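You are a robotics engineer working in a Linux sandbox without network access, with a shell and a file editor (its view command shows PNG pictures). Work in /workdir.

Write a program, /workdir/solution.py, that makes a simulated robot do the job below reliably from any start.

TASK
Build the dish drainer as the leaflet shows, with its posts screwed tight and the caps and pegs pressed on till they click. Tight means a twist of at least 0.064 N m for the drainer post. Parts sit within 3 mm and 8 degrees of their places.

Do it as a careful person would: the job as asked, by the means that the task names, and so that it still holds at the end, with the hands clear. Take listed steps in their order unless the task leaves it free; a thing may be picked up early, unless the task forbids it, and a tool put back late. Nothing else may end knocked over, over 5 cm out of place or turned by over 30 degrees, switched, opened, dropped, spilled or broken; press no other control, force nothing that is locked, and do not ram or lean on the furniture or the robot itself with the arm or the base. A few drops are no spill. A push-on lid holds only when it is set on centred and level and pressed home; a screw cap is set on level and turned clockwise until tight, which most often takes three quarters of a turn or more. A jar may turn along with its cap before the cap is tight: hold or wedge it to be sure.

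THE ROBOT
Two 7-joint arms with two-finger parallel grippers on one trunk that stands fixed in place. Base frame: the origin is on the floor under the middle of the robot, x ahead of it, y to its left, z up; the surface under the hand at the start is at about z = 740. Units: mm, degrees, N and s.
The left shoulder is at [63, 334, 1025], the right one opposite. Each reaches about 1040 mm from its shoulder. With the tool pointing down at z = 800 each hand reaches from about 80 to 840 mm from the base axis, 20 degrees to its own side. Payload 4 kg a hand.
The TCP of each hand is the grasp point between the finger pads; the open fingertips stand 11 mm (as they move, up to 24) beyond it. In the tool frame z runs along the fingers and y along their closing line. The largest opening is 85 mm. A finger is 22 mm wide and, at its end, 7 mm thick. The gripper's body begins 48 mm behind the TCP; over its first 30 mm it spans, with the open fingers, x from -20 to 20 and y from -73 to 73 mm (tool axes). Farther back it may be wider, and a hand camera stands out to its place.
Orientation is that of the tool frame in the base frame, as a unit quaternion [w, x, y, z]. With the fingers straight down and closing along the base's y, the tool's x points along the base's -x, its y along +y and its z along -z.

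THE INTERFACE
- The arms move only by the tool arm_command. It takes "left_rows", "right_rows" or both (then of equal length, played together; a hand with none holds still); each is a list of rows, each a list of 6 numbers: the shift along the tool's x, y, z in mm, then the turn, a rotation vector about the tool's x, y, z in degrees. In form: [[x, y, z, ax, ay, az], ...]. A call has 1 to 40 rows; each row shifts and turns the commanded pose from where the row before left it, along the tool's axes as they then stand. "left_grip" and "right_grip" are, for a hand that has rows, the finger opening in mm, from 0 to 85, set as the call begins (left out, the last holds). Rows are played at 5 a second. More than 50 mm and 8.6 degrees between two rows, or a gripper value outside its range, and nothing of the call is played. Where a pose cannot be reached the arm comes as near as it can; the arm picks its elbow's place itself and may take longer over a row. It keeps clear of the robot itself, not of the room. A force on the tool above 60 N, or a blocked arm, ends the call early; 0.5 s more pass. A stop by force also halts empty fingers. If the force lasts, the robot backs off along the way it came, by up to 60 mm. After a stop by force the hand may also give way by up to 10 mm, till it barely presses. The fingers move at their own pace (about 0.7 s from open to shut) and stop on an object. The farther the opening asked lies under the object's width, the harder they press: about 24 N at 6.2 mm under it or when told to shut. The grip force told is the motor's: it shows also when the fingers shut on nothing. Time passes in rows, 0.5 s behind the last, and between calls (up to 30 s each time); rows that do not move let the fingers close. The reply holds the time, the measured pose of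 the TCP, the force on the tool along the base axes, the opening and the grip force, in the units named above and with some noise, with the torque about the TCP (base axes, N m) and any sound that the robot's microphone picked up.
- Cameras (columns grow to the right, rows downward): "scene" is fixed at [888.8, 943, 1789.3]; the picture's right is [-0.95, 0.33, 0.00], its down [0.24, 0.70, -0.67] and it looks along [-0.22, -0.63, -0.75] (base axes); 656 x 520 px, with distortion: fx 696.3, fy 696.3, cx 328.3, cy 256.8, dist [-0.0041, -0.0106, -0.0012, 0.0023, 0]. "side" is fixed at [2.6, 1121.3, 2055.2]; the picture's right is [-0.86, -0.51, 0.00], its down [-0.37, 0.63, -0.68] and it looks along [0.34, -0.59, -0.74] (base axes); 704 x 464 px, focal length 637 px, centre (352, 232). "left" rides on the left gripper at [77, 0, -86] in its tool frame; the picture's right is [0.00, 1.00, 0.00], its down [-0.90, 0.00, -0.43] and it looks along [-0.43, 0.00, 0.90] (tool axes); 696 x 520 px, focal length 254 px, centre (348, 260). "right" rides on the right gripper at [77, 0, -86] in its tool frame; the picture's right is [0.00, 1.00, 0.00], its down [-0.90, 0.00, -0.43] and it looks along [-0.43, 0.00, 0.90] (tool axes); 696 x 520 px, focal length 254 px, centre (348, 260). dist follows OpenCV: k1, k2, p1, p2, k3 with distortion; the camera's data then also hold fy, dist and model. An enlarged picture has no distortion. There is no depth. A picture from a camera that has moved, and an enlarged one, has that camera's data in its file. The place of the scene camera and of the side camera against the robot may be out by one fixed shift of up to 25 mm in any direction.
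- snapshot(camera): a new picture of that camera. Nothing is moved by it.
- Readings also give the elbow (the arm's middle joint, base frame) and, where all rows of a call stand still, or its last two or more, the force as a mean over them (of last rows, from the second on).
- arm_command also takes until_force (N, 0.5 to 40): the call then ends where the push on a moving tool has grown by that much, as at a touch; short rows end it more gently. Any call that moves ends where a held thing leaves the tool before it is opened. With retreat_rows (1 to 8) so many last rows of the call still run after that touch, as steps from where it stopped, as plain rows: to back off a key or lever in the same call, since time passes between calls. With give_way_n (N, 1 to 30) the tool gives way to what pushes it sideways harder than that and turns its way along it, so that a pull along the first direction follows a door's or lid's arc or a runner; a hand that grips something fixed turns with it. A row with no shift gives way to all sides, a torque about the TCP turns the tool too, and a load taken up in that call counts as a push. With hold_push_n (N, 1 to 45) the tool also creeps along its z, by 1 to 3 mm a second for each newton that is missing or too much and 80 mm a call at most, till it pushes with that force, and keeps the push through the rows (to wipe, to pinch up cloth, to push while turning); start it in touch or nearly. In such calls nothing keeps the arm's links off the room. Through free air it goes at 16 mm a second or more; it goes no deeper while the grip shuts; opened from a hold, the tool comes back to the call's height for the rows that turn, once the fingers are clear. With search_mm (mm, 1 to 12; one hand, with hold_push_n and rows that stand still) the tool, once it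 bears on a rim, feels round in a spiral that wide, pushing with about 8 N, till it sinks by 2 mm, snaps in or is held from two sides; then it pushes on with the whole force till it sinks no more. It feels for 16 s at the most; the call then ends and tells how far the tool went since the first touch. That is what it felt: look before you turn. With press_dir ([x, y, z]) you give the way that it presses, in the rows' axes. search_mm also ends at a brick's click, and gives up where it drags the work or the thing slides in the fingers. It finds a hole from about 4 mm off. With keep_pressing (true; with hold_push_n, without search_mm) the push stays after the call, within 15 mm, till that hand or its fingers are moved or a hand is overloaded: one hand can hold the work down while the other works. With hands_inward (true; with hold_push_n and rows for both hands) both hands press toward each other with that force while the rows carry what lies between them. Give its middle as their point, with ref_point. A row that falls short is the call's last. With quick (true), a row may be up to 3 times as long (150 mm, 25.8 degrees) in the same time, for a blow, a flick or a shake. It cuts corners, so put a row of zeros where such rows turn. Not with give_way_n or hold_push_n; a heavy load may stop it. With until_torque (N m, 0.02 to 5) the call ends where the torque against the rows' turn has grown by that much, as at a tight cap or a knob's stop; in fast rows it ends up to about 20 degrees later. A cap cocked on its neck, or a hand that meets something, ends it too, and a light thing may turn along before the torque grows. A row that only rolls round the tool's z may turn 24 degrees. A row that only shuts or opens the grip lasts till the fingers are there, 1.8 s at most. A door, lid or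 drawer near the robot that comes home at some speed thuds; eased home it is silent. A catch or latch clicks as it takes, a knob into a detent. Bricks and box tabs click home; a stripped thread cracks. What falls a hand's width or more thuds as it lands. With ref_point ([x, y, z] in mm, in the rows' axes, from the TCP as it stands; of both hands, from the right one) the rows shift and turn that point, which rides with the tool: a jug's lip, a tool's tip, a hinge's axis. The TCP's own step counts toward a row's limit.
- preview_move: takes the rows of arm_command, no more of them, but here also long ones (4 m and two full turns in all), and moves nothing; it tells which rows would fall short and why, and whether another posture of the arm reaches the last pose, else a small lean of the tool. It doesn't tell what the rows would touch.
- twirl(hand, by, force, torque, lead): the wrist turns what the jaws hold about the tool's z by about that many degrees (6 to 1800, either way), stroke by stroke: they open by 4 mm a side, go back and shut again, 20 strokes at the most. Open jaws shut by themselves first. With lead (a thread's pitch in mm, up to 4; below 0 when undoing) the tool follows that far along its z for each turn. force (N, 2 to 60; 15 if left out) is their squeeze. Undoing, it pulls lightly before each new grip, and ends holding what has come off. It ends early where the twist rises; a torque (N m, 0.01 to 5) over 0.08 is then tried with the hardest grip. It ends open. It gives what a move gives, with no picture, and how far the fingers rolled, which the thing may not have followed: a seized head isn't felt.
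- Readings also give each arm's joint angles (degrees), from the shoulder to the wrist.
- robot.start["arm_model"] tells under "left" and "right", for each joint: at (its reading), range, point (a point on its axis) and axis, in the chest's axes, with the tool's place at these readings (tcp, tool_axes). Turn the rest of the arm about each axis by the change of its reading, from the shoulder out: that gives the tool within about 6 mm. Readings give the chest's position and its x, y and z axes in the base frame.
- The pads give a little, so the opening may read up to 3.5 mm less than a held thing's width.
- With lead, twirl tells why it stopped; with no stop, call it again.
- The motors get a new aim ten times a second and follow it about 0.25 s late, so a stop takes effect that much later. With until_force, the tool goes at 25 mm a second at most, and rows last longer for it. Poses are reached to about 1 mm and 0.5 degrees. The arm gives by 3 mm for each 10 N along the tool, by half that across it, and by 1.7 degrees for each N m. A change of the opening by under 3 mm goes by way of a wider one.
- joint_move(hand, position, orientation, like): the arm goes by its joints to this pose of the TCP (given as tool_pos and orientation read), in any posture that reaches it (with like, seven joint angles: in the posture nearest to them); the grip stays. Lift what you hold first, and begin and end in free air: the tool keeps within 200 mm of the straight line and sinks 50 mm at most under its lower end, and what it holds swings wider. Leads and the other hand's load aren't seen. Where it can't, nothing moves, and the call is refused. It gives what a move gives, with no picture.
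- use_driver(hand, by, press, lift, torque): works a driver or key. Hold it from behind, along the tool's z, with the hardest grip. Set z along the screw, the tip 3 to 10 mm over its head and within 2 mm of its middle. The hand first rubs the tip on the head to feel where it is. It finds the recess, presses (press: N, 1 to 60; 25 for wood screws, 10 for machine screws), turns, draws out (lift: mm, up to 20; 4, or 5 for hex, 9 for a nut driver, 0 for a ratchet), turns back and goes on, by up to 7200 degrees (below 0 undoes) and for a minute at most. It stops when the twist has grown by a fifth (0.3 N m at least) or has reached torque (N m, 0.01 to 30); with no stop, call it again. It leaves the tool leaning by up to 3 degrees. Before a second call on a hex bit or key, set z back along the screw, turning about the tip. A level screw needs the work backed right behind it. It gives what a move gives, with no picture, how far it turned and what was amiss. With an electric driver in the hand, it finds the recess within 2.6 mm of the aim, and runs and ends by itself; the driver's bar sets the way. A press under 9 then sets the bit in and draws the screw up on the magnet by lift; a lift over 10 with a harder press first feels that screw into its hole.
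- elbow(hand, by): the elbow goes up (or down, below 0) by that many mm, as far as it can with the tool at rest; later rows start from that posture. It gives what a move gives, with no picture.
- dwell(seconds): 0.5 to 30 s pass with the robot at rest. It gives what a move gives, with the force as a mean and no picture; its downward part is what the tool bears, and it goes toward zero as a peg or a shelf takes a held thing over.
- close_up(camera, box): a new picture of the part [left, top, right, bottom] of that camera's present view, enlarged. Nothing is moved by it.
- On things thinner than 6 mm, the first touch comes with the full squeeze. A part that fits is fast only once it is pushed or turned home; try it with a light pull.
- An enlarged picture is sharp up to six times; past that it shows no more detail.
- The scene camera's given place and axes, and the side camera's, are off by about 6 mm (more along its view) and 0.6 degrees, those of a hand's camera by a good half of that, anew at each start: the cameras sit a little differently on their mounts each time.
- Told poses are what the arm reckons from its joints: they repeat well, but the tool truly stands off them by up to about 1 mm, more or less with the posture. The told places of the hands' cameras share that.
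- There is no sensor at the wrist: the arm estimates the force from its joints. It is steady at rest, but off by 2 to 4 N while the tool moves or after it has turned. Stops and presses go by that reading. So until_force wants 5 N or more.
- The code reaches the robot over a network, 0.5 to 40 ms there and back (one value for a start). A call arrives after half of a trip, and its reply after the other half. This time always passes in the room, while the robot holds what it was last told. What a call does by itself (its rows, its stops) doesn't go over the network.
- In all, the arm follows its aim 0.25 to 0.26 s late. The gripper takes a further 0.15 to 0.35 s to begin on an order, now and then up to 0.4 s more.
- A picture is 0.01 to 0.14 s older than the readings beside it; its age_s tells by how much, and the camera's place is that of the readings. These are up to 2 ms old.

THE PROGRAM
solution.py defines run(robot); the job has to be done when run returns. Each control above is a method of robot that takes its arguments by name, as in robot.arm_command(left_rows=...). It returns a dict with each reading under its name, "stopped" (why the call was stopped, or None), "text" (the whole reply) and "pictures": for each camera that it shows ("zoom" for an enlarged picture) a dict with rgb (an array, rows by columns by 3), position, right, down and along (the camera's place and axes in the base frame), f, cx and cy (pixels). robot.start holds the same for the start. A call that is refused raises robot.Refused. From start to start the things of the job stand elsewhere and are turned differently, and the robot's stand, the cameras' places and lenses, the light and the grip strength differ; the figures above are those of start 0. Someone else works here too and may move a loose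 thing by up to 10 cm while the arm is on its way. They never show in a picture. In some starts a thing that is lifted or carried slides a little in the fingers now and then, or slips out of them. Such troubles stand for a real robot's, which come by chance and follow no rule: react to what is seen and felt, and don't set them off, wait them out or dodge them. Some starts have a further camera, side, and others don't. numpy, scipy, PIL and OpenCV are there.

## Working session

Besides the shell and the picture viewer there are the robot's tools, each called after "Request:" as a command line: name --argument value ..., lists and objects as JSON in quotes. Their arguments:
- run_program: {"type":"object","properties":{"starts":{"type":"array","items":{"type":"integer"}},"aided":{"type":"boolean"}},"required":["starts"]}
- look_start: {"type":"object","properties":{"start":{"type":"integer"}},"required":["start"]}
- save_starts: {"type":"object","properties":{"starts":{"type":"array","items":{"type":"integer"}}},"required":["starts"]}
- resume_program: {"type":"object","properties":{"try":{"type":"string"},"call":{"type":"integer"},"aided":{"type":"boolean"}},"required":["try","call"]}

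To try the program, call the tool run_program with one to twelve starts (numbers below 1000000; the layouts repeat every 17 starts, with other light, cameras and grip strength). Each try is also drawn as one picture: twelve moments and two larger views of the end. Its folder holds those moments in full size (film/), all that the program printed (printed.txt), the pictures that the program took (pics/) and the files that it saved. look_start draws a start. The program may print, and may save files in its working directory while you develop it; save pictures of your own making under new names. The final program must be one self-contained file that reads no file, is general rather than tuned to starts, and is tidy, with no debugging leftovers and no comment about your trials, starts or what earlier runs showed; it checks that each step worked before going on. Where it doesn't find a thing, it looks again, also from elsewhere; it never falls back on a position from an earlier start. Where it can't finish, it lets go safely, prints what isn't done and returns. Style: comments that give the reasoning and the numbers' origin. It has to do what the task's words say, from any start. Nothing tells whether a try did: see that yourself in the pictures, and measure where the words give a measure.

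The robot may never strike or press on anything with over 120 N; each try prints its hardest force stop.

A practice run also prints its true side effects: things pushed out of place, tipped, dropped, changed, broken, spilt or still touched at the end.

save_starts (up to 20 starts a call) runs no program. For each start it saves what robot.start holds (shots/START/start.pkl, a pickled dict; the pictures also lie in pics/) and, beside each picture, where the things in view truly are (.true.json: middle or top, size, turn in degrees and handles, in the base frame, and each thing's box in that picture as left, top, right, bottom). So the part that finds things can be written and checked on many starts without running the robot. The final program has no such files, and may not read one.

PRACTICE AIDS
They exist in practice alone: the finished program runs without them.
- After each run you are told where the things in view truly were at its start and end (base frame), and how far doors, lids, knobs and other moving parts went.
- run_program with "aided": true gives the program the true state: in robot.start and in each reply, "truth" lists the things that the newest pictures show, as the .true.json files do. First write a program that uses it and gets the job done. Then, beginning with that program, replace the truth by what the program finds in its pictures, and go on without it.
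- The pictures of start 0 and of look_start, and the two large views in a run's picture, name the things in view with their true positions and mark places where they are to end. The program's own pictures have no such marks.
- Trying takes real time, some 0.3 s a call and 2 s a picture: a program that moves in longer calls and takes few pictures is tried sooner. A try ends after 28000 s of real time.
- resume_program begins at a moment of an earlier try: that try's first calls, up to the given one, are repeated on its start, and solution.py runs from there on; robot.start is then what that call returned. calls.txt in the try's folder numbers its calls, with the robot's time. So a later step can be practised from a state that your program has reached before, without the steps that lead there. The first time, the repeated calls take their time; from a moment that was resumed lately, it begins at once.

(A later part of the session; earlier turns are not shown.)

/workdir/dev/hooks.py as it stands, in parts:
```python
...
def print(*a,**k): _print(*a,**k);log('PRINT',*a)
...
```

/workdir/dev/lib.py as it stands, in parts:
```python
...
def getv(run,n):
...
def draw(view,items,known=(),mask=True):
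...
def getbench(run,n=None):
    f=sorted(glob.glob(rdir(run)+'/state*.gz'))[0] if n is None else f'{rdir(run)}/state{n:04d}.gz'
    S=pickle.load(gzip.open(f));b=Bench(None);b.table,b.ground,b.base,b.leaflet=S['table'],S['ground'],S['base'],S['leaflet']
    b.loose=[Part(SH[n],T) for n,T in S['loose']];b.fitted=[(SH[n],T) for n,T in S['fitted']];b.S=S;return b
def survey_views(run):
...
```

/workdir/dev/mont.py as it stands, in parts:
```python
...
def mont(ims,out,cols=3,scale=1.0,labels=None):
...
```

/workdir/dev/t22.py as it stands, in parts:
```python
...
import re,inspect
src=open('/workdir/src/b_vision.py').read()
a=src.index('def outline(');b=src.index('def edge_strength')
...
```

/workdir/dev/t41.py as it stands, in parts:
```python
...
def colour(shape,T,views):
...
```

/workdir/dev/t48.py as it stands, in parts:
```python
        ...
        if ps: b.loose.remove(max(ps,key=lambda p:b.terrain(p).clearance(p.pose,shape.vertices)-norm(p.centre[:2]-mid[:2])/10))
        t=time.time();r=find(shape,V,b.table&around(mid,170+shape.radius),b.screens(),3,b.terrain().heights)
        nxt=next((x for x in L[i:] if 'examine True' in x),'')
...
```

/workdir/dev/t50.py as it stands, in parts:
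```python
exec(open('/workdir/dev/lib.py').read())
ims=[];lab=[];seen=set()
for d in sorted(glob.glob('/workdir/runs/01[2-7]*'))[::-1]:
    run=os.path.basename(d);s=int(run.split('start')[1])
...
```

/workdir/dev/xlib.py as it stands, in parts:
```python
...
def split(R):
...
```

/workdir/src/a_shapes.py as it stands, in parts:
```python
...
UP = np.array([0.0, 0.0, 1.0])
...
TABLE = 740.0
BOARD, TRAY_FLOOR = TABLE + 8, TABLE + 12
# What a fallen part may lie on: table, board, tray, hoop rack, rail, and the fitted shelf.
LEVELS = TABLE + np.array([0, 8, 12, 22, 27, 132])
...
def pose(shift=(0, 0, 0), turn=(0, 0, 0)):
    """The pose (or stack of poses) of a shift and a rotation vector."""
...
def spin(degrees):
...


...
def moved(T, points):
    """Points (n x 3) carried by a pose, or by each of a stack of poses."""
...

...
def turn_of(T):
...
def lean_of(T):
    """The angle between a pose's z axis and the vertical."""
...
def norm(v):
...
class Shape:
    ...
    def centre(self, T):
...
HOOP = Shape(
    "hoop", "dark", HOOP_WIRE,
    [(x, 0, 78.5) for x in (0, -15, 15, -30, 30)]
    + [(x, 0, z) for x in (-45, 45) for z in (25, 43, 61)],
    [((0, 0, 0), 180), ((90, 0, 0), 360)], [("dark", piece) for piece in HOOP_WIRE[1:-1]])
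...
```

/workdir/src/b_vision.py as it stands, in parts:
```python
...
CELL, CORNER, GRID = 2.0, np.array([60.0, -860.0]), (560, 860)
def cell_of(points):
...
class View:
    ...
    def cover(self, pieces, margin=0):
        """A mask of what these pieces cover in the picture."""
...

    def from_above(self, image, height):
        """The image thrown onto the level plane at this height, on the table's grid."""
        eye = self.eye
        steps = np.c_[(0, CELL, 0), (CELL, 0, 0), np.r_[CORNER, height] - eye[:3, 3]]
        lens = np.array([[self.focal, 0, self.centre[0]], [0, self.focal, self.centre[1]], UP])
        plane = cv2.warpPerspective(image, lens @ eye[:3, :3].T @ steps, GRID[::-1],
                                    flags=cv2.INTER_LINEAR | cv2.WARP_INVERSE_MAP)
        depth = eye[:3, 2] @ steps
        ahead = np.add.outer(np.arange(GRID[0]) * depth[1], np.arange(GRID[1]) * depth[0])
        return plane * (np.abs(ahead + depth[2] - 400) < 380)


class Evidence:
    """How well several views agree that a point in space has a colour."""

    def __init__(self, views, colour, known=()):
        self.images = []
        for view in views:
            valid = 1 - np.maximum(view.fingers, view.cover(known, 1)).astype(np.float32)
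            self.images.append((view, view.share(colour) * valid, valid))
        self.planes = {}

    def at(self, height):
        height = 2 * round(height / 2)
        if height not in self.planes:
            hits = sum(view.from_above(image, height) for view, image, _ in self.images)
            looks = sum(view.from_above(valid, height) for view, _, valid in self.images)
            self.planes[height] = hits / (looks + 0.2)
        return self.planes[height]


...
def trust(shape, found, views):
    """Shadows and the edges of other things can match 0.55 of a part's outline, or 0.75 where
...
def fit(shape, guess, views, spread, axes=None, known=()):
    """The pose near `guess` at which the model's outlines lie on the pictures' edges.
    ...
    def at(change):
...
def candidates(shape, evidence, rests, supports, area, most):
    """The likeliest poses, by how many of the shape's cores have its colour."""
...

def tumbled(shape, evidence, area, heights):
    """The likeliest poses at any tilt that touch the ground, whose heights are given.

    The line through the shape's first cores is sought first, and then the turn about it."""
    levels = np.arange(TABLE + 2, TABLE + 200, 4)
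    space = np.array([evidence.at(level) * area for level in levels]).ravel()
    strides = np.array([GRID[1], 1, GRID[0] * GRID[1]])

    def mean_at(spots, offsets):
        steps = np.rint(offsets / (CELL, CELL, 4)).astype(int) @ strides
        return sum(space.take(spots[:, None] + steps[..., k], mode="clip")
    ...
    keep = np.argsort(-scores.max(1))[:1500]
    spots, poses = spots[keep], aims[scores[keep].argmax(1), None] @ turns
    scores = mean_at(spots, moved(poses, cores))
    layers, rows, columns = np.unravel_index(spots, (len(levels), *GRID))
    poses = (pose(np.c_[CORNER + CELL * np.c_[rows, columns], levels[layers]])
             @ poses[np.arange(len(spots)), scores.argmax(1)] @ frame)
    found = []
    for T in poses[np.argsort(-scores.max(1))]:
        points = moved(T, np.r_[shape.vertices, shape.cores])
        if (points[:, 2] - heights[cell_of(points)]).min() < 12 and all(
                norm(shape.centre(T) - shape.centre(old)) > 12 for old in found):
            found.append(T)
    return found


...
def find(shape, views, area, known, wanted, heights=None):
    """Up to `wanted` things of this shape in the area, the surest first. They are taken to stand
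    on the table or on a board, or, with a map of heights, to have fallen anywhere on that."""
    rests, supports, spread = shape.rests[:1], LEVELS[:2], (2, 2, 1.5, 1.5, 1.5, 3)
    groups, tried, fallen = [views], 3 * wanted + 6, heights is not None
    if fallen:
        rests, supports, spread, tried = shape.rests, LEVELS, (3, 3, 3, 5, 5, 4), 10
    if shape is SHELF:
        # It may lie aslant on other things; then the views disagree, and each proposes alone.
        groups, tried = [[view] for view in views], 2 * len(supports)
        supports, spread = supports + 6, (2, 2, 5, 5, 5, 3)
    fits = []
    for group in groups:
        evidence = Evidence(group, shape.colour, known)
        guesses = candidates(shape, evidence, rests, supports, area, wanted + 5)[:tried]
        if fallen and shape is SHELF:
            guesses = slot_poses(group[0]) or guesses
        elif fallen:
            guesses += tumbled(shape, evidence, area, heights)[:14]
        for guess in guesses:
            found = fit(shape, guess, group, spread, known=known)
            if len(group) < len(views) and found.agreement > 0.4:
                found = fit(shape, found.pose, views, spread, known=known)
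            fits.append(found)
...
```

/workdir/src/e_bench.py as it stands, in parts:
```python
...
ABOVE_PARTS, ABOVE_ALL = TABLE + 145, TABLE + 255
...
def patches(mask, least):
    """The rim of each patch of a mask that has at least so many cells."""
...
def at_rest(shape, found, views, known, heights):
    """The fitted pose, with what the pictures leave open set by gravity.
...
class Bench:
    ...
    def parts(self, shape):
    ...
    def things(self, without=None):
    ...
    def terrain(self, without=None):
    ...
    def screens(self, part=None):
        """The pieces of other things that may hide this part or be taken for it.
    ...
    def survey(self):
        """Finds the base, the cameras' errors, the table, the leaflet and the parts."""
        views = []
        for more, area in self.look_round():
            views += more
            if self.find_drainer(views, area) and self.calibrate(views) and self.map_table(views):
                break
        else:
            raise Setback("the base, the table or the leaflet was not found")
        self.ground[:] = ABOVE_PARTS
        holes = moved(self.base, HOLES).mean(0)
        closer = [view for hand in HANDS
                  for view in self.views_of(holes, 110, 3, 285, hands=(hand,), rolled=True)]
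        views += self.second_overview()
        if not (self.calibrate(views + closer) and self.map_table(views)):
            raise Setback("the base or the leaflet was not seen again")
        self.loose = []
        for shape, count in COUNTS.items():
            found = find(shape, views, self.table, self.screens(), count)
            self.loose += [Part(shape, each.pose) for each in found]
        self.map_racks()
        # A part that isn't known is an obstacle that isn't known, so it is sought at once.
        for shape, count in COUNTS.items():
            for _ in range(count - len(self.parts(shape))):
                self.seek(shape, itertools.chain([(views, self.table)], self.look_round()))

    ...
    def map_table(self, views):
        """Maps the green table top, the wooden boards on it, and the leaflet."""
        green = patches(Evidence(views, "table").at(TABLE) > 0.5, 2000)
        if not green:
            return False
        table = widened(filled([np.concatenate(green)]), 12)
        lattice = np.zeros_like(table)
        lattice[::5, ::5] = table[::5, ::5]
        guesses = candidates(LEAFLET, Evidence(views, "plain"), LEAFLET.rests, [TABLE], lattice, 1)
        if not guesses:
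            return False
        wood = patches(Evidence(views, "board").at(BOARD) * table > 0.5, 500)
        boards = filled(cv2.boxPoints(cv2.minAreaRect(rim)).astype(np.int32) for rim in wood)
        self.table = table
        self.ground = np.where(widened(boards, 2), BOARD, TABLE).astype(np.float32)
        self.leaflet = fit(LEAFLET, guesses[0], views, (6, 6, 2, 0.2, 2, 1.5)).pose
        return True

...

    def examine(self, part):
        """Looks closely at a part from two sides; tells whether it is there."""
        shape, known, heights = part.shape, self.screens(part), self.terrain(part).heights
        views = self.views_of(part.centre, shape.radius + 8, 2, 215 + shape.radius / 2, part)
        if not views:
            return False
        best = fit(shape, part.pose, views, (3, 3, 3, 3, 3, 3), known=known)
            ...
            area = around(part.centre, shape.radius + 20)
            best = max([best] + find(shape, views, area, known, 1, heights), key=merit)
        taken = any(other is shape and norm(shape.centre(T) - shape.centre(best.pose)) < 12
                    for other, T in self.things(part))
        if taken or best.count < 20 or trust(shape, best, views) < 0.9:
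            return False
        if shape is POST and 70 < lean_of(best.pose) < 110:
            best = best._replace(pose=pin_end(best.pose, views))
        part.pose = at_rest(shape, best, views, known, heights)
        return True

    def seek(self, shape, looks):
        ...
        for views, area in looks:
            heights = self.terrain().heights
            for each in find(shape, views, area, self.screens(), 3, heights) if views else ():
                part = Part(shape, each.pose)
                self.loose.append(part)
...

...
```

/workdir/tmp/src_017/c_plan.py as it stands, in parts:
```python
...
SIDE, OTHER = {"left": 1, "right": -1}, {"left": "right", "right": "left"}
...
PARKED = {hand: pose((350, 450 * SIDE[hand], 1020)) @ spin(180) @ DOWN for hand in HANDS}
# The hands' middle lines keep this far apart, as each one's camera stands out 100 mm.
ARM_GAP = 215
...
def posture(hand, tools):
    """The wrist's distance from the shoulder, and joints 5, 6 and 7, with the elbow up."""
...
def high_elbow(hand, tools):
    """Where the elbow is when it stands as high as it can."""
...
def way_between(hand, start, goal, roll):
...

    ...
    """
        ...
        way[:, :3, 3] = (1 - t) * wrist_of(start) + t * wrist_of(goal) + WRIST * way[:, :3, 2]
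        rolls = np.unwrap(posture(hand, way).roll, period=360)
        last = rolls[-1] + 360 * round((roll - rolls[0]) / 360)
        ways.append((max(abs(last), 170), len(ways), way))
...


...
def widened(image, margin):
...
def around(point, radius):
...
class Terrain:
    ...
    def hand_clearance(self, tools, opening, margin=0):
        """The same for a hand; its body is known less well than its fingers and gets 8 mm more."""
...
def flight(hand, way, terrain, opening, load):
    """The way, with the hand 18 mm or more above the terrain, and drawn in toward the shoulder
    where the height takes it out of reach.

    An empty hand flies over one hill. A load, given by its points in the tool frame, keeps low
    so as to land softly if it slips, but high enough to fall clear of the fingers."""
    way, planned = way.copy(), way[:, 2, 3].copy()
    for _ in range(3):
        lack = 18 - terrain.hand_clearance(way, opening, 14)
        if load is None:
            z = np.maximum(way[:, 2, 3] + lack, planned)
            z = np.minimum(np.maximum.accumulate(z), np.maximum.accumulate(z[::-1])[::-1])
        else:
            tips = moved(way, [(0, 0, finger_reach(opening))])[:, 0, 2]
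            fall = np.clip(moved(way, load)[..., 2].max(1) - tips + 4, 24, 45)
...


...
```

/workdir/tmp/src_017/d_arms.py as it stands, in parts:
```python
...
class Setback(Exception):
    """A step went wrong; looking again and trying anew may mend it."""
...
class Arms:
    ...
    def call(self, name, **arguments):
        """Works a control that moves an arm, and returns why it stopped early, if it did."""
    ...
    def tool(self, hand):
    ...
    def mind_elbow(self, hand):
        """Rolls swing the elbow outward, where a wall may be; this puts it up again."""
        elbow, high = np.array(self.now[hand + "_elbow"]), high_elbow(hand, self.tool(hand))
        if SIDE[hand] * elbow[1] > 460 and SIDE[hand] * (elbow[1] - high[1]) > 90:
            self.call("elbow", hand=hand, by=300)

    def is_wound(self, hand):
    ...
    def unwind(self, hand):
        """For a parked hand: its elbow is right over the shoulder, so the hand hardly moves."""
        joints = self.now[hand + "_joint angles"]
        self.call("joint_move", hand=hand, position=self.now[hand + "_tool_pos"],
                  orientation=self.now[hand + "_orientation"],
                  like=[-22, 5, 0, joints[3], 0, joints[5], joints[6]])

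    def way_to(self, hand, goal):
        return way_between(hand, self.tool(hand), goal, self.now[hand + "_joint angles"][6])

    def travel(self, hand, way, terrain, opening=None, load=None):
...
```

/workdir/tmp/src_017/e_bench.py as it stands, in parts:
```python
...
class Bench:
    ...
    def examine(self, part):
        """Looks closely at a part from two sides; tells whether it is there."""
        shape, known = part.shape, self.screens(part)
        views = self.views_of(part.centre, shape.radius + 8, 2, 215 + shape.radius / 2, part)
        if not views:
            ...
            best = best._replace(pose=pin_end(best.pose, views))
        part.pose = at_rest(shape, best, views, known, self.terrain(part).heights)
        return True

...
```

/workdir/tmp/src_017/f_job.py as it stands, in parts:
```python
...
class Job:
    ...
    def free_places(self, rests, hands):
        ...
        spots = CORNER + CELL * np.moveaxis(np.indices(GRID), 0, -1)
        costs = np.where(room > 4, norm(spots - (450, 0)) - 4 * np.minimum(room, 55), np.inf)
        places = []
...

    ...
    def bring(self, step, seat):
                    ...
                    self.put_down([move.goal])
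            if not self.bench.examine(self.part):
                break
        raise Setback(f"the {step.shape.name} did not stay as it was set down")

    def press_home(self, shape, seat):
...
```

```bash
cd /workdir && python3 dev/lg.py 017_start5 800 850 | cut -c1-200; grep -h "unwind" runs/017*/log.txt | cut -c1-200; ls runs/017_start5; cat runs/017_start5/printed.txt
```

```text
800 DROP cap at [311. 208.8 804.5]
802 PRINT Setback: injected drop.
802 ==== install cap 13 real 1910
803 l set_fingers/let_go 1 {'left_grip': 33.0} [300.2 144.1 872. ] y114 t[18. 8.] F [-1.8, 1.6, -0.8] w 32.8 0.0
814  find cap True [808, 811, 814] 1s a0.73 n40 c[314.3 205.7 760.1] lean 3
820  fit#189 examine cap [817, 820] a0.99 n74 c [314.3 205.5 759.4] lean 1.9 d [0. -0.1 -0.8] [1.8 -0.4 -0.7]
820  fit#190 at_rest cap [817, 820] a0.99 n74 c [314.3 205.6 759. ] lean 0.0 d [0. 0.1 0.1] [0. 0. -0.2]
820  > examine True cap c[314.3 205.6 759. ] lean 0 yaw -168
826  fit#191 examine cap [823, 826] a0.98 n73 c [314.7 205.8 759.2] lean 1.8 d [0.3 0.2 0.2] [1.5 1. 0.4]
826  fit#192 at_rest cap [823, 826] a0.98 n73 c [314.7 205.8 759. ] lean 0.0 d [0. 0. 0.1] [0. 0. 0.3]
826  > examine True cap c[314.7 205.8 759. ] lean 0 yaw 118
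826  > sits install False [281.1 -125.1 0. ]
826  > plan ('left', (2.8), True, '[314.7 202.6 776.6] y89 t[10. -0.]', '[-2.9 1.5 28.5] [41.7 165.1 -3.6]', 20) 0s
830  fit#193 take cap [830] a0.00 n0 c [314.7 205.8 759. ] lean 0.0 d [0. 0. 0.] [-0. -0. -0.]
830 PRINT Setback: the cap is not where it was.
830 ==== install cap 13 real 1952
837  fit#194 examine cap [834, 837] a0.00 n0 c [314.7 205.8 759. ] lean 0.0 d [0. 0. 0.] [-0. -0. -0.]
837  find cap True [834, 837] 0s
837  > examine False cap c[314.7 205.8 759. ] lean 0 yaw 118
847  find cap True [841, 844, 847] 1s a0.75 n38 c[354.5 268.2 759.7] lean 7
 319  448.4 r unwind/move joint_move  [ 349.7 -451.7 1020.9] y180 t[-0.  0.] F [-1.0, 0.0, -3.4] w 85.2 0.1 j7 22 ey -345 j1 102 
 330  473.8 r unwind/move joint_move  [ 350.5 -451.4 1020.2] y180 t[-0.  0.] F [0.1, 0.1, -0.7] w 85.2 0.1 j7 23 ey -341 j1 -14 
 364  525.3 r unwind/move joint_move  [ 349.1 -450.4 1019.6] y180 t[-0.  0.] F [-1.5, -0.5, -2.2] w 85.2 0.1 j7 22 ey -344 j1 -26 
 430  633.1 r unwind/move joint_move  [ 350.7 -450.8 1020.4] y-180 t[-0.  1.] F [-0.6, -0.9, -0.6] w 85.2 0.1 j7 22 ey -344 j1 108 
 439  649.2 r unwind/move joint_move  [ 349.6 -449.7 1021.4] y180 t[-0.  0.] F [-1.6, -1.5, -1.5] w 85.2 0.0 j7 23 ey -339 j1 106 
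 445  661.6 r unwind/move joint_move  [ 350.6 -450.  1019.2] y-180 t[-0.  0.] F [-1.1, 0.3, 0.2] w 85.2 0.0 j7 22 ey -344 j1 101 
 493  753.0 r unwind/move joint_move  [ 350.1 -450.9 1019.5] y180 t[-0.  0.] F [0.9, -0.4, -2.7] w 85.2 0.0 j7 21 ey -350 j1 -38 
 520  816.6 l unwind/move joint_move  [ 350.4  450.8 1020.2] y180 t[ 0. -0.] F [0.8, 0.6, -0.4] w 85.2 0.2 j7 24 ey 341 j1 104 
 526  830.5 l unwind/move joint_move  [ 349.7  449.5 1020.3] y-180 t[0. 0.] F [-0.9, -0.8, 0.4] w 85.2 0.1 j7 23 ey 341 j1 -16 
 639 1028.3 r unwind/move joint_move  [ 350.5 -449.6 1020.8] y180 t[ 0. -0.] F [0.9, -1.0, -0.8] w 85.2 0.1 j7 23 ey -344 j1 -27 !! stops so far: 2, the hardest at 71 N
 688 1115.5 l unwind/move joint_move  [ 350.3  450.5 1020. ] y180 t[0. 0.] F [-0.4, 1.2, -0.7] w 85.2 0.1 j7 22 ey 346 j1 102 !! stops so far: 2, the hardest at 71 N
 694 1129.1 l unwind/move joint_move  [ 349.8  450.1 1019.6] y-180 t[ 0. -0.] F [0.1, 1.5, -0.9] w 85.2 0.1 j7 23 ey 343 j1 98 !! stops so far: 2, the hardest at 71 N
 734 1205.8 l unwind/move joint_move  [ 350.7  449.7 1020.4] y-180 t[ 0. -0.] F [0.4, 1.3, 0.3] w 85.2 0.1 j7 21 ey 348 j1 -35 !! stops so far: 3, the hardest at 71 N
 691 1014.0 r unwind/move joint_move  [ 350.  -450.1 1020.1] y180 t[0. 0.] F [1.3, -0.1, 0.5] w 85.1 0.1 j7 22 ey -344 j1 -23 
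1482 2198.1 l unwind/move joint_move  [ 350.   448.9 1020.1] y180 t[-0.  0.] F [0.0, -1.0, 0.1] w 85.2 0.1 j7 23 ey 341 j1 106 !! stops so far: 2
1490 2217.0 l unwind/move joint_move  [ 349.7  450.3 1021. ] y180 t[0. 0.] F [-0.1, -1.4, -0.5] w 85.2 0.1 j7 22 ey 343 j1 98 !! stops so far: 2
1498 2234.4 l unwind/move joint_move  [ 351.   449.6 1020.3] y-180 t[ 0. -0.] F [-0.5, -0.7, -1.5] w 85.2 0.1 j7 23 ey 339 j1 -10 !! stops so far: 2
1597 2365.3 l unwind/move joint_move  [ 349.4  450.  1019.7] y-180 t[-0.  0.] F [0.8, -0.8, 0.5] w 85.2 0.0 j7 23 ey 343 j1 -21 !! stops so far: 2
1631 2415.9 r unwind/move joint_move  [ 350.3 -449.3 1020.5] y180 t[0. 0.] F [1.4, -0.2, 1.0] w 85.2 0.1 j7 23 ey -339 j1 -10 !! stops so far: 2
1650 2449.3 l unwind/move joint_move  [ 350.9  449.3 1019.8] y-180 t[0. 0.] F [0.0, -0.5, 0.3] w 85.2 0.1 j7 22 ey 343 j1 104 !! stops so far: 2
 421  638.3 r unwind/move joint_move  [ 349.8 -448.6 1020.9] y-180 t[-0. -0.] F [-0.1, 2.1, 5.0] w 85.2 0.1 j7 22 ey -341 j1 98 
 427  655.9 r unwind/move joint_move  [ 349.6 -449.5 1020.6] y-180 t[0. 0.] F [0.5, 3.7, 5.1] w 85.2 0.1 j7 23 ey -343 j1 -20 
 449  698.2 l unwind/move joint_move  [ 350.1  450.  1021. ] y-180 t[ 0. -0.] F [1.1, 1.2, -0.4] w 85.2 0.1 j7 22 ey 344 j1 95 
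 458  715.1 l unwind/move joint_move  [ 349.9  450.5 1020.1] y180 t[-0.  0.] F [2.3, 0.8, -1.4] w 85.2 0.1 j7 24 ey 342 j1 108 
 464  729.0 l unwind/move joint_move  [ 350.3  450.4 1020.6] y180 t[ 0. -1.] F [0.4, 1.3, -0.8] w 85.2 0.1 j7 24 ey 339 j1 97 
 508  811.6 l unwind/move joint_move  [ 351.1  450.4 1020. ] y-180 t[-0. -0.] F [1.5, 0.3, -1.4] w 85.2 0.1 j7 23 ey 343 j1 -20 
 537  873.5 r unwind/move joint_move  [ 349.7 -449.6 1020.9] y-180 t[-0.  0.] F [0.1, 2.7, 5.9] w 85.2 0.2 j7 23 ey -342 j1 100 
 543  886.9 r unwind/move joint_move  [ 350.2 -449.3 1020.9] y-180 t[-0.  0.] F [-0.4, 3.9, 6.1] w 85.2 0.0 j7 22 ey -347 j1 -32 
 789 1318.6 r unwind/move joint_move  [ 349.7 -450.8 1019.9] y180 t[-0. -0.] F [-1.1, 2.9, 7.4] w 85.2 0.0 j7 23 ey -341 j1 100 !! stops so far: 2, the hardest at 60 N
 795 1332.7 r unwind/move joint_move  [ 350.5 -451.1 1019.8] y-180 t[ 0. -0.] F [-1.5, 2.6, 7.4] w 85.2 0.1 j7 23 ey -343 j1 -21 !! stops so far: 2, the hardest at 60 N
calls.txt
f
film
film.png
log.txt
pics
printed.txt
solution.py
state0073.gz
state0111.gz
state0148.gz
state0181.gz
state0216.gz
state0249.gz
state0265.gz
state0349.gz
state0366.gz
state0449.gz
state0513.gz
state0532.gz
state0615.gz
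state0634.gz
state0682.gz
state0721.gz
state0752.gz
state0784.gz
state0802.gz
state0830.gz
state0881.gz
state0911.gz
state0931.gz
state0976.gz
v
Setback: injected drop.
Setback: injected drop.
Setback: injected drop.
Setback: injected drop.
Setback: injected drop.
Setback: the cap is not where it was.
Setback: injected drop.
The dish drainer is built.
end t 1453 real 2374 calls 1013
```

```bash
cd /workdir && cat > dev/t51.py <<'EOF'
exec(open('/workdir/dev/lib.py').read())
seen=set()
for d in sorted(glob.glob('/workdir/runs/01[2-7]*'))[::-1]:
    run=os.path.basename(d);s=int(run.split('start')[1])
    if s in seen or not glob.glob(d+'/state*.gz'): continue
    b,V=survey_views(run)
    if len(V)<6: continue
    seen.add(s);out=[]
    for W in (V[:6],V):
      g=Evidence(W,'table').at(TABLE)
      for th in (.5,.7,.8):
        green=patches(g>th,2000)
        if not green: out.append(None);continue
        P=CORNER+CELL*np.concatenate(green)[:,0,::-1]
        out.append('%d..%d %d..%d'%(P[:,0].min(),P[:,0].max(),P[:,1].min(),P[:,1].max()))
    print(run,*out,sep=' | ')
EOF
python3 dev/t51.py
```

```text
017_start9 | 198..1002 -718..678 | 202..1002 -716..678 | 204..1000 -716..676 | 202..1002 -718..678 | 204..1002 -716..678 | 206..1000 -716..676
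017_start8 | 214..1052 -620..778 | 218..1052 -618..776 | 218..1050 -618..776 | 252..1052 -620..776 | 256..1052 -618..776 | 256..1050 -618..776
017_start5 | 202..1002 -814..578 | 202..1002 -812..576 | 204..1000 -812..576 | 200..1002 -814..578 | 202..1002 -814..576 | 204..1000 -814..576
017_start2 | 164..1004 -620..778 | 198..1004 -618..778 | 198..1004 -618..776 | 168..1004 -618..778 | 200..1004 -618..778 | 202..1004 -618..776
016_start50 | 300..1102 -720..676 | 306..1100 -718..676 | 306..1100 -718..676 | 304..1102 -720..676 | 306..1100 -718..676 | 308..1100 -718..676
016_start31 | 252..1054 -822..576 | 254..1052 -820..576 | 256..1052 -820..576 | 254..1054 -822..576 | 258..1052 -820..574 | 258..1052 -820..574
016_start23 | 204..1004 -668..726 | 204..1002 -666..726 | 204..1000 -666..726 | 202..1178 -666..726 | 204..1002 -666..726 | 206..1002 -666..724
016_start18 | 302..1102 -816..578 | 304..1102 -814..578 | 306..1100 -814..578 | 306..1102 -816..578 | 306..1102 -814..578 | 306..1100 -814..578
015_start21 | 204..1004 -768..628 | 204..1002 -768..626 | 204..1002 -768..626 | 202..1002 -766..628 | 204..1000 -766..626 | 206..1000 -766..626
014_start33 | 304..1104 -720..680 | 306..1104 -718..678 | 306..1104 -718..678 | 306..1104 -720..680 | 306..1104 -718..678 | 308..1104 -718..678
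014_start24 | 198..1006 -618..778 | 204..1004 -618..778 | 204..1004 -616..778 | 200..1006 -618..778 | 204..1004 -616..778 | 206..1004 -616..778
014_start20 | 206..1006 -766..632 | 206..1006 -764..630 | 206..1006 -762..630 | 206..1006 -766..632 | 206..1006 -764..630 | 208..1006 -762..630
014_start17 | 406..1178 -666..726 | 406..1178 -666..724 | 406..1178 -664..724 | 406..1178 -666..726 | 406..1178 -666..726 | 406..1178 -664..724
013_start3 | 164..1002 -766..630 | 198..1000 -766..630 | 200..1000 -766..630 | 166..1002 -766..630 | 198..1000 -766..630 | 200..1000 -766..630
013_start11 | 164..1104 -720..678 | 306..1102 -718..676 | 306..1102 -716..676 | 304..1104 -720..678 | 306..1102 -718..676 | 308..1102 -716..676
```

```bash
cd /workdir && python3 - <<'EOF'
import re
def sub(f,a,b,n=1):
    s=open(f).read();assert s.count(a)==n,(f,a,s.count(a));open(f,'w').write(s.replace(a,b))
B,C,D,E,F=['src/'+x for x in('b_vision.py','c_plan.py','d_arms.py','e_bench.py','f_job.py')]
sub(B,'''    def from_above(self, image, height):
        """The image thrown onto the level plane at this height, on the table's grid."""
        eye = self.eye
        steps = np.c_[(0, CELL, 0), (CELL, 0, 0), np.r_[CORNER, height] - eye[:3, 3]]
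        lens = np.array([[self.focal, 0, self.centre[0]], [0, self.focal, self.centre[1]], UP])
        plane = cv2.warpPerspective(image, lens @ eye[:3, :3].T @ steps, GRID[::-1],
                                    flags=cv2.INTER_LINEAR | cv2.WARP_INVERSE_MAP)
        depth = eye[:3, 2] @ steps
        ahead = np.add.outer(np.arange(GRID[0]) * depth[1], np.arange(GRID[1]) * depth[0])
        return plane * (np.abs(ahead + depth[2] - 400) < 380)
''','''    def mapping(self, height):
        """The homography from the table's grid, laid at this height, to the picture."""
        eye = self.eye
        steps = np.c_[(0, CELL, 0), (CELL, 0, 0), np.r_[CORNER, height] - eye[:3, 3]]
        lens = np.array([[self.focal, 0, self.centre[0]], [0, self.focal, self.centre[1]], UP])
        return lens @ eye[:3, :3].T @ steps

    def from_above(self, image, height):
        """The image thrown onto the table's grid at this height, as far as 780 mm from the lens."""
        mapping = self.mapping(height)
        plane = cv2.warpPerspective(image, mapping, GRID[::-1],
                                    flags=cv2.INTER_LINEAR | cv2.WARP_INVERSE_MAP)
        depth = mapping[2]
        ahead = np.add.outer(np.arange(GRID[0]) * depth[1], np.arange(GRID[1]) * depth[0])
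        return plane * (np.abs(ahead + depth[2] - 400) < 380)
''')
sub(B,'''    """How well several views agree that a point in space has a colour."""

    def __init__(self, views, colour, known=()):
        self.images = []
        for view in views:
            valid = 1 - np.maximum(view.fingers, view.cover(known, 1)).astype(np.float32)
''','''    """How well several views agree that a point in space has a colour.

    With a `backdrop`, an area of the table, only what is seen against that counts."""

    def __init__(self, views, colour, known=(), backdrop=None):
        self.images = []
        for view in views:
            valid = 1 - np.maximum(view.fingers, view.cover(known, 1)).astype(np.float32)
            if backdrop is not None:
                valid *= cv2.warpPerspective(np.uint8(backdrop), view.mapping(TABLE), view.size)
''')
sub(B,'''def tumbled(shape, evidence, area, heights):
    """The likeliest poses at any tilt that touch the ground, whose heights are given.
''','''def is_borne(shape, T, heights):
    """Whether a part at this pose touches the ground, as far as a guess and a map can tell."""
    points = moved(T, np.r_[shape.vertices, shape.cores])
    return (points[:, 2] - heights[cell_of(points)]).min() < 12


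def tumbled(shape, evidence, area, heights):
    """The likeliest poses at any tilt that touch the ground, whose heights are given.
''')
sub(B,'''        points = moved(T, np.r_[shape.vertices, shape.cores])
        if (points[:, 2] - heights[cell_of(points)]).min() < 12 and all(
                norm''','''        if is_borne(shape, T, heights) and all(
                norm''')
sub(B,'''    on the table or on a board, or, with a map of heights, to have fallen anywhere on that."""
    rests, supports, spread = shape.rests[:1], LEVELS[:2], (2, 2, 1.5, 1.5, 1.5, 3)
    groups, tried, fallen = [views], 3 * wanted + 6, heights is not None
    if fallen:
        rests, supports, spread, tried = shape.rests, LEVELS, (3, 3, 3, 5, 5, 4), 10
''','''    on the table or on a board, or, with a map of heights, to have fallen anywhere on that."""
    rests, supports, spread = shape.rests[:1], LEVELS[:2], (2, 2, 1.5, 1.5, 1.5, 3)
    groups, tried, fallen, backdrop = [views], 3 * wanted + 6, heights is not None, None
    if fallen:
        rests, supports, spread, tried = shape.rests, LEVELS, (3, 3, 3, 5, 5, 4), 10
        # The robot's stand and the floor have dark lines that would pass for a lying part.
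        backdrop = np.isfinite(heights)
''')
sub(B,'''        evidence = Evidence(group, shape.colour, known)
        guesses = candidates(shape, evidence, rests, supports, area, wanted + 5)[:tried]
''','''        evidence = Evidence(group, shape.colour, known, backdrop)
        guesses = [T for T in candidates(shape, evidence, rests, supports, area, wanted + 5)
                   if not fallen or is_borne(shape, T, heights)][:tried]
''')
# walls
sub('src/a_shapes.py','''BOARD, TRAY_FLOOR = TABLE + 8, TABLE + 12
''','''BOARD, TRAY_FLOOR, WALL = TABLE + 8, TABLE + 12, 3000
''')
sub(C,'''    """The way, with the hand 18 mm or more above the terrain, and drawn in toward the shoulder
    where the height takes it out of reach.
''','''    """The way, with the hand 18 mm or more above the terrain. It is drawn inward where it grazes
    a wall, and where the height takes it out of reach.
''')
sub(C,'''    way, planned = way.copy(), way[:, 2, 3].copy()
    for _ in range(3):
''','''    way, planned = way.copy(), way[:, 2, 3].copy()
    for _ in range(12):
        walled = terrain.hand_clearance(way, opening, 18) < -WALL / 2
        if not walled.any():
            break
        way[walled, :2, 3] += 0.02 * (MIDDLE - way[walled, :2, 3])
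    for _ in range(3):
''')
sub(C,'''# The hands' middle lines keep''','''# The spot on the table that both hands reach best.
MIDDLE = np.array([450, 0])
# The hands' middle lines keep''')
sub(F,"norm(spots - (450, 0))","norm(spots - MIDDLE)")
sub(C,'''        rolls = np.unwrap(posture(hand, way).roll, period=360)
''','''        # With the wrist nearly straight, joints 5 and 7 swing fast, but their sum does not.
        _, twists, _, rolls = posture(hand, way)
        rolls = np.unwrap(rolls + SIDE[hand] * twists, period=360) - SIDE[hand] * twists
''')
sub(D,'''        """Rolls swing the elbow outward, where a wall may be; this puts it up again."""
        elbow, high = np.array(self.now[hand + "_elbow"]), high_elbow(hand, self.tool(hand))
        if SIDE[hand] * elbow[1] > 460 and SIDE[hand] * (elbow[1] - high[1]) > 90:
            self.call("elbow", hand=hand, by=300)
''','''        """Rolls swing the elbow outward, where a wall may be, or back toward the mast between
        the shoulders; this puts it up again."""
        elbow, high = np.array(self.now[hand + "_elbow"]), high_elbow(hand, self.tool(hand))
        outward = SIDE[hand] * elbow[1] > 460 and SIDE[hand] * (elbow[1] - high[1]) > 90
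        backward = norm(elbow[:2]) < 170 and elbow[0] < high[0] - 50
        if outward or backward:
            self.call("elbow", hand=hand, by=300)
''')
sub(D,'''        """For a parked hand: its elbow is right over the shoulder, so the hand hardly moves."""
        joints = self.now[hand + "_joint angles"]
        self.call("joint_move", hand=hand, position=self.now[hand + "_tool_pos"],
                  orientation=self.now[hand + "_orientation"],
                  like=[-22, 5, 0, joints[3], 0, joints[5], joints[6]])
''','''        """For a parked hand: its elbow is right over the shoulder, so the hand hardly moves.
        Many postures are alike there, and the arm may settle on one that is still half wound."""
        for _ in range(3):
            joints = self.now[hand + "_joint angles"]
            if abs(joints[0]) > 60:
                self.call("joint_move", hand=hand, position=self.now[hand + "_tool_pos"],
                          orientation=self.now[hand + "_orientation"],
                          like=[-22, 5, 0, joints[3], 0, joints[5], joints[6]])
''')
sub(E,"        self.ground[:] = ABOVE_PARTS\n","        self.ground = np.maximum(self.ground, ABOVE_PARTS)\n")
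sub(E,'''"table").at(TABLE) > 0.5, 2000)''','''"table").at(TABLE) > 0.7, 2000)''')
sub(E,'''        self.table = table
        self.ground = np.where(widened(boards, 2), BOARD, TABLE).astype(np.float32)
''','''        # A table may stand in a corner, so walls are taken to be 50 mm beyond all but its near edge.
        room = widened(np.maximum.accumulate(table[::-1])[::-1], 38)
        self.table = table
        self.ground = np.float32(np.where(room, np.where(widened(boards, 2), BOARD, TABLE), WALL))
''')
sub(E,'''    def examine(self, part):
''','''    def is_taken(self, shape, T, part):
        """Whether another part of this kind is known to be at this pose."""
        return any(kind is shape and norm(shape.centre(T) - shape.centre(other)) < 12
                   for kind, other in self.things(part))

    def sightings(self, shape, views, area, part=None):
        """Where these views show such a part, however it lies; the surest first."""
        heights = np.where(self.table, self.terrain(part).heights, -np.inf)
        return [each for each in find(shape, views, area, self.screens(part), 6, heights)
                if not self.is_taken(shape, each.pose, part)]

    def examine(self, part):
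''')
sub(E,'''        shape, known, heights = part.shape, self.screens(part), self.terrain(part).heights
''','''        shape, known = part.shape, self.screens(part)
''')
sub(E,'''            best = max([best] + find(shape, views, area, known, 1, heights), key=merit)
        taken = any(other is shape and norm(shape.centre(T) - shape.centre(best.pose)) < 12
                    for other, T in self.things(part))
        if taken or best.count < 20 or trust(shape, best, views) < 0.9:
''','''            best = max([best] + self.sightings(shape, views, area, part), key=merit)
        if (self.is_taken(shape, best.pose, part) or best.count < 20
                or trust(shape, best, views) < 0.9):
''')
sub(E,"at_rest(shape, best, views, known, heights)\n        return True","at_rest(shape, best, views, known, self.terrain(part).heights)\n        return True")
sub(E,'''            heights = self.terrain().heights
            for each in find(shape, views, area, self.screens(), 3, heights) if views else ():
''','''            for each in self.sightings(shape, views, area)[:3] if views else ():
''')
sub(F,'''            if not self.bench.examine(self.part):
                break
        raise Setback(f"the {step.shape.name} did not stay as it was set down")
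''','''            if not self.bench.examine(self.part):
                raise Setback(f"the {step.shape.name} did not stay as it was set down")
        raise Setback(f"the {step.shape.name} still lies awkwardly")
''')
EOF
sed -i 's/r=find(shape,V,b.table&around(mid,170+shape.radius),b.screens(),3,b.terrain().heights)/r=b.sightings(shape,V,b.table\&around(mid,170+shape.radius))/' dev/t48.py
(python3 dev/t48.py 017_start2 017_start5 > tmp/o1.txt 2>&1 &) ; python3 dev/t48.py 017_start8 017_start9 > tmp/o2.txt 2>&1; sleep 20; cat tmp/o1.txt tmp/o2.txt | cut -c1-240
```

```text
017_start2 263 hoop 6s(10s) OLD a0.50 n95 c[524.  109.3 798.5] lean 39  NEW  THEN hoop c[430.8 377.2 788.5] lean 4 yaw -0 
017_start5 276 post 4s(5s) OLD a0.84 n126 c[407.4 -15.4 817. ] lean 0  NEW a0.84 n126 [407. -15. 817.] l0 | a0.72 n107 [407. -15. 793.] l180 THEN post c[407.4 -15.8 816.2] lean 0 yaw -55 
017_start5 379 post 5s(4s) OLD a0.76 n148 c[506.3 -33.9 766.8] lean 101  NEW a0.75 n144 [508. -16. 770.] l79 | a0.70 n137 [506. -34. 767.] l100 THEN post c[507.5 -16.6 771.3] lean 79 yaw -94
017_start5 543 post 4s(3s) OLD a0.85 n152 c[491.6 137.1 766.6] lean 80  NEW a0.86 n154 [508. 145. 764.] l100 | a0.84 n149 [491. 137. 767.] l80 THEN post c[491.3 137.2 766.5] lean 80 yaw 25 
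017_start5 814 cap 2s(1s) OLD a0.73 n40 c[314.3 205.7 760.1] lean 3 NEW a0.75 n41 [314. 206. 760.] l3 THEN cap c[314.3 205.6 759. ] lean 0 yaw -168 
017_start5 847 cap 2s(1s) OLD a0.75 n38 c[354.5 268.2 759.7] lean 7 NEW a0.80 n41 [355. 268. 759.] l13 THEN cap c[354.3 268.2 759. ] lean 0 yaw 134 
017_start5 943 peg 4s(3s) OLD a0.83 n85 c[ 410.3 -570.5  776.3] lean 0 NEW a0.83 n85 [ 410. -571.  776.] l0 THEN peg c[ 410.5 -570.9  775.4] lean 0 yaw 61
017_start8 114 hoop 7s(8s) OLD a0.73 n220 c[538.3 232.1 755.9] lean 89  NEW a0.71 n216 [538. 232. 756.] l89 | a0.52 n129 [543. 239. 781.] l128 THEN hoop c[538.9 231.6 756.8] lean 88 yaw 142
017_start8 309 hoop 6s(12s) OLD a0.84 n231 c[452.  146.2 763.1] lean 79  NEW a0.84 n232 [452. 146. 763.] l79 | a0.68 n99 [598.  76. 779.] l56 THEN hoop c[452.5 146.1 762.7] lean 79 yaw 100
017_start8 690 hoop 6s(6s) OLD a0.88 n275 c[363.6 375.9 758.9] lean 98  NEW a0.89 n279 [364. 376. 759.] l98 | a0.52 n86 [518. 252. 773.] l122 THEN hoop c[363.8 376.4 758.4] lean 96 yaw -59
017_start8 978 post 5s(4s) OLD a0.95 n141 c[315.9 390.5 755.2] lean 90  NEW a0.95 n141 [316. 391. 755.] l90 | a0.93 n138 [330. 402. 755.] l90 THEN post c[316.2 390.4 755. ] lean 90 yaw -14
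017_start8 1249 post 5s(4s) OLD a0.89 n153 c[397.5  73.2 759.7] lean 90  NEW a0.86 n149 [397.  73. 760.] l90 | a0.85 n148 [381.  81. 760.] l90 THEN post c[381.3  81.2 759.3] lean 90 yaw -36
017_start8 1494 cap 2s(1s) OLD a0.69 n58 c[311.4  28.7 884.2] lean 7 NEW a0.69 n58 [311.  29. 884.] l7 THEN cap c[311.5  28.6 884.3] lean 0 yaw -69 
017_start8 1591 peg 4s(3s) OLD a0.46 n73 c[292.5 116.9 886.7] lean 87  NEW a0.50 n83 [309. 104. 869.] l91 | a0.46 n73 [293. 117. 887.] l87 THEN peg c[364.4  18.4 764.5] lean 101 yaw 25 
017_start9 178 hoop 5s(8s) OLD a0.42 n88 c[443.5  84.9 761.7] lean 84  NEW a0.72 n200 [296.  41. 753.] l90 | a0.53 n117 [ 395. -177.  793.] l164 THEN hoop c[405.2 331.7 787.3] lean 0 yaw -0 
017_start9 614 hoop 4s(5s) OLD a0.45 n102 c[ 996.8 -712.2  914.5] lean 0 NEW  THEN 
```

```bash
cd /workdir && cat > dev/t49.py <<'EOF'
exec(open('/workdir/dev/lib.py').read())
run='017_start2';b0,W=survey_views(run);b0.map_table(W)
b=getbench(run,251);V=[getv(run,n) for n in (257,260,263)];b.table=b0.table
ps=b.parts(HOOP);print([p.centre for p in ps])
b.loose.remove(min(ps,key=lambda p:norm(p.centre[:2]-(300,150))))
area=b.table&around(np.array([327.6,85.3]),220);known=b.screens();H=np.where(b.table,b.terrain().heights,-np.inf)
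ev=Evidence(V,'dark',known,b.table)
G=tumbled(HOOP,ev,area,H)
for k,T in enumerate(G[:40]): 
    f=fit(HOOP,T,V,(3,3,3,5,5,4),known=known) if k<14 or norm(HOOP.centre(T)-(302,113,758))<30 else None
    print(k,HOOP.centre(T),'%.0f'%lean_of(T),f and 'a%.2f n%d %s'%(f.agreement,f.count,HOOP.centre(f.pose)))
T=pose((303,113,758))@spin(0)@pose(turn=(90,0,0))@pose(-HOOP.middle)
f=max((fit(HOOP,pose((303,113,760))@spin(y)@pose(turn=(90,0,0))@pose(-HOOP.middle),V,(5,5,5,8,8,8),known=known) for y in range(0,360,15)),key=merit)
print(f.agreement,f.count,HOOP.centre(f.pose),turn_of(f.pose))
for c in moved(f.pose,HOOP.cores): print(c,ev.at(c[2])[cell_of(c)])
ims=[]
for v,im,valid in ev.images: ims.append(np.uint8(np.dstack([im,im,1-valid])*255))
ims+=[draw(v,[(HOOP,f.pose)],known) for v in V]
mont(ims,'/workdir/tmp/a.png',3,.8)
EOF
python3 dev/t49.py
```

```text
[array([430.6 , 377.9 , 788.34]), array([430.69, 337.92, 812.96])]
0 [302.98 113.65 758.38] 72 a0.73 n192 [302.91 113.45 757.86]
1 [523.8 112.  796.6] 39 a0.48 n88 [524.17 110.06 798.61]
2 [390.58 146.63 791.32] 111 a0.32 n70 [390.16 146.32 786.78]
3 [425.21 202.25 788.78] 100 a0.43 n89 [427.78 201.86 788.17]
4 [393.86 160.   773.  ] 12 a0.38 n95 [393.58 160.7  772.27]
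5 [402.   -70.83 791.7 ] 153 a0.34 n71 [402.6  -72.66 788.51]
6 [436.71 204.2  785.03] 145 a0.42 n61 [439.03 201.64 789.08]
7 [389.95 148.   772.38] 6 a0.36 n90 [393.86 151.53 772.53]
8 [433.29 198.2  797.03] 145 a0.38 n66 [433.23 196.61 795.94]
9 [354.   -93.09 774.76] 150 a0.62 n98 [355.97 -90.99 777.04]
10 [389.95 172.   772.38] 6 a0.32 n77 [393.41 171.2  772.45]
11 [388.01 158.66 790.31] 122 a0.38 n86 [391.85 156.48 778.37]
12 [392.   -93.09 774.76] 150 a0.65 n140 [394.21 -92.63 774.74]
13 [393.86 136.   773.  ] 12 a0.34 n84 [394.33 138.88 772.83]
14 [ 356.   -104.91  757.24] 30 None
15 [500.93 110.38 828.93] 76 None
16 [482.98 127.2  846.69] 66 None
17 [376.   -93.09 774.76] 150 None
18 [387.94 156.64 802.76] 123 None
19 [387.89 189.75 795.23] 92 None
20 [385.57 146.02 808.73] 135 None
21 [420.61 197.6  800.74] 127 None
22 [524.23 100.   795.4 ] 36 None
23 [384.13 184.58 810.07] 130 None
24 [462.7  199.5  802.89] 97 None
25 [440.   184.64 763.92] 99 None
26 [340.   -93.09 774.76] 150 None
27 [390.58 120.63 795.32] 111 None
28 [494.88  86.81 804.87] 100 None
29 [388.98 135.53 798.19] 163 None
30 [491.99 108.66 790.31] 122 None
31 [424.81 186.22 801.82] 102 None
32 [389.94 201.36 790.76] 123 None
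33 [430.   208.6  814.28] 33 None
34 [458.54 170.84 846.11] 109 None
35 [493.79 136.18 798.34] 164 None
36 [393.97 -65.19 803.12] 67 None
37 [449.98 190.52 838.22] 19 None
38 [386.01 197.34 806.31] 122 None
39 [416.   -72.83 787.7 ] 153 None
0.7356115437132668 194.9370590840157 [302.97 113.48 758.05] [75.18 -9.2   2.14]
[299.32  77.   767.37] 0.8522727
[284.49  77.96 765.29] 0.8333333
[314.14  76.05 769.45] 0.9090909
[269.67  78.91 763.2 ] 0.9375
[328.96  75.1  771.53] 0.9375
[260.01 131.45 747.94] 0.9214493
[258.27 114.09 752.37] 0.8424595
[256.53  96.74 756.81] 0.9375
[348.95 125.74 760.43] 0.9375
[347.22 108.38 764.87] 0.6451788
[345.48  91.02 769.3 ] 0.8234782
```

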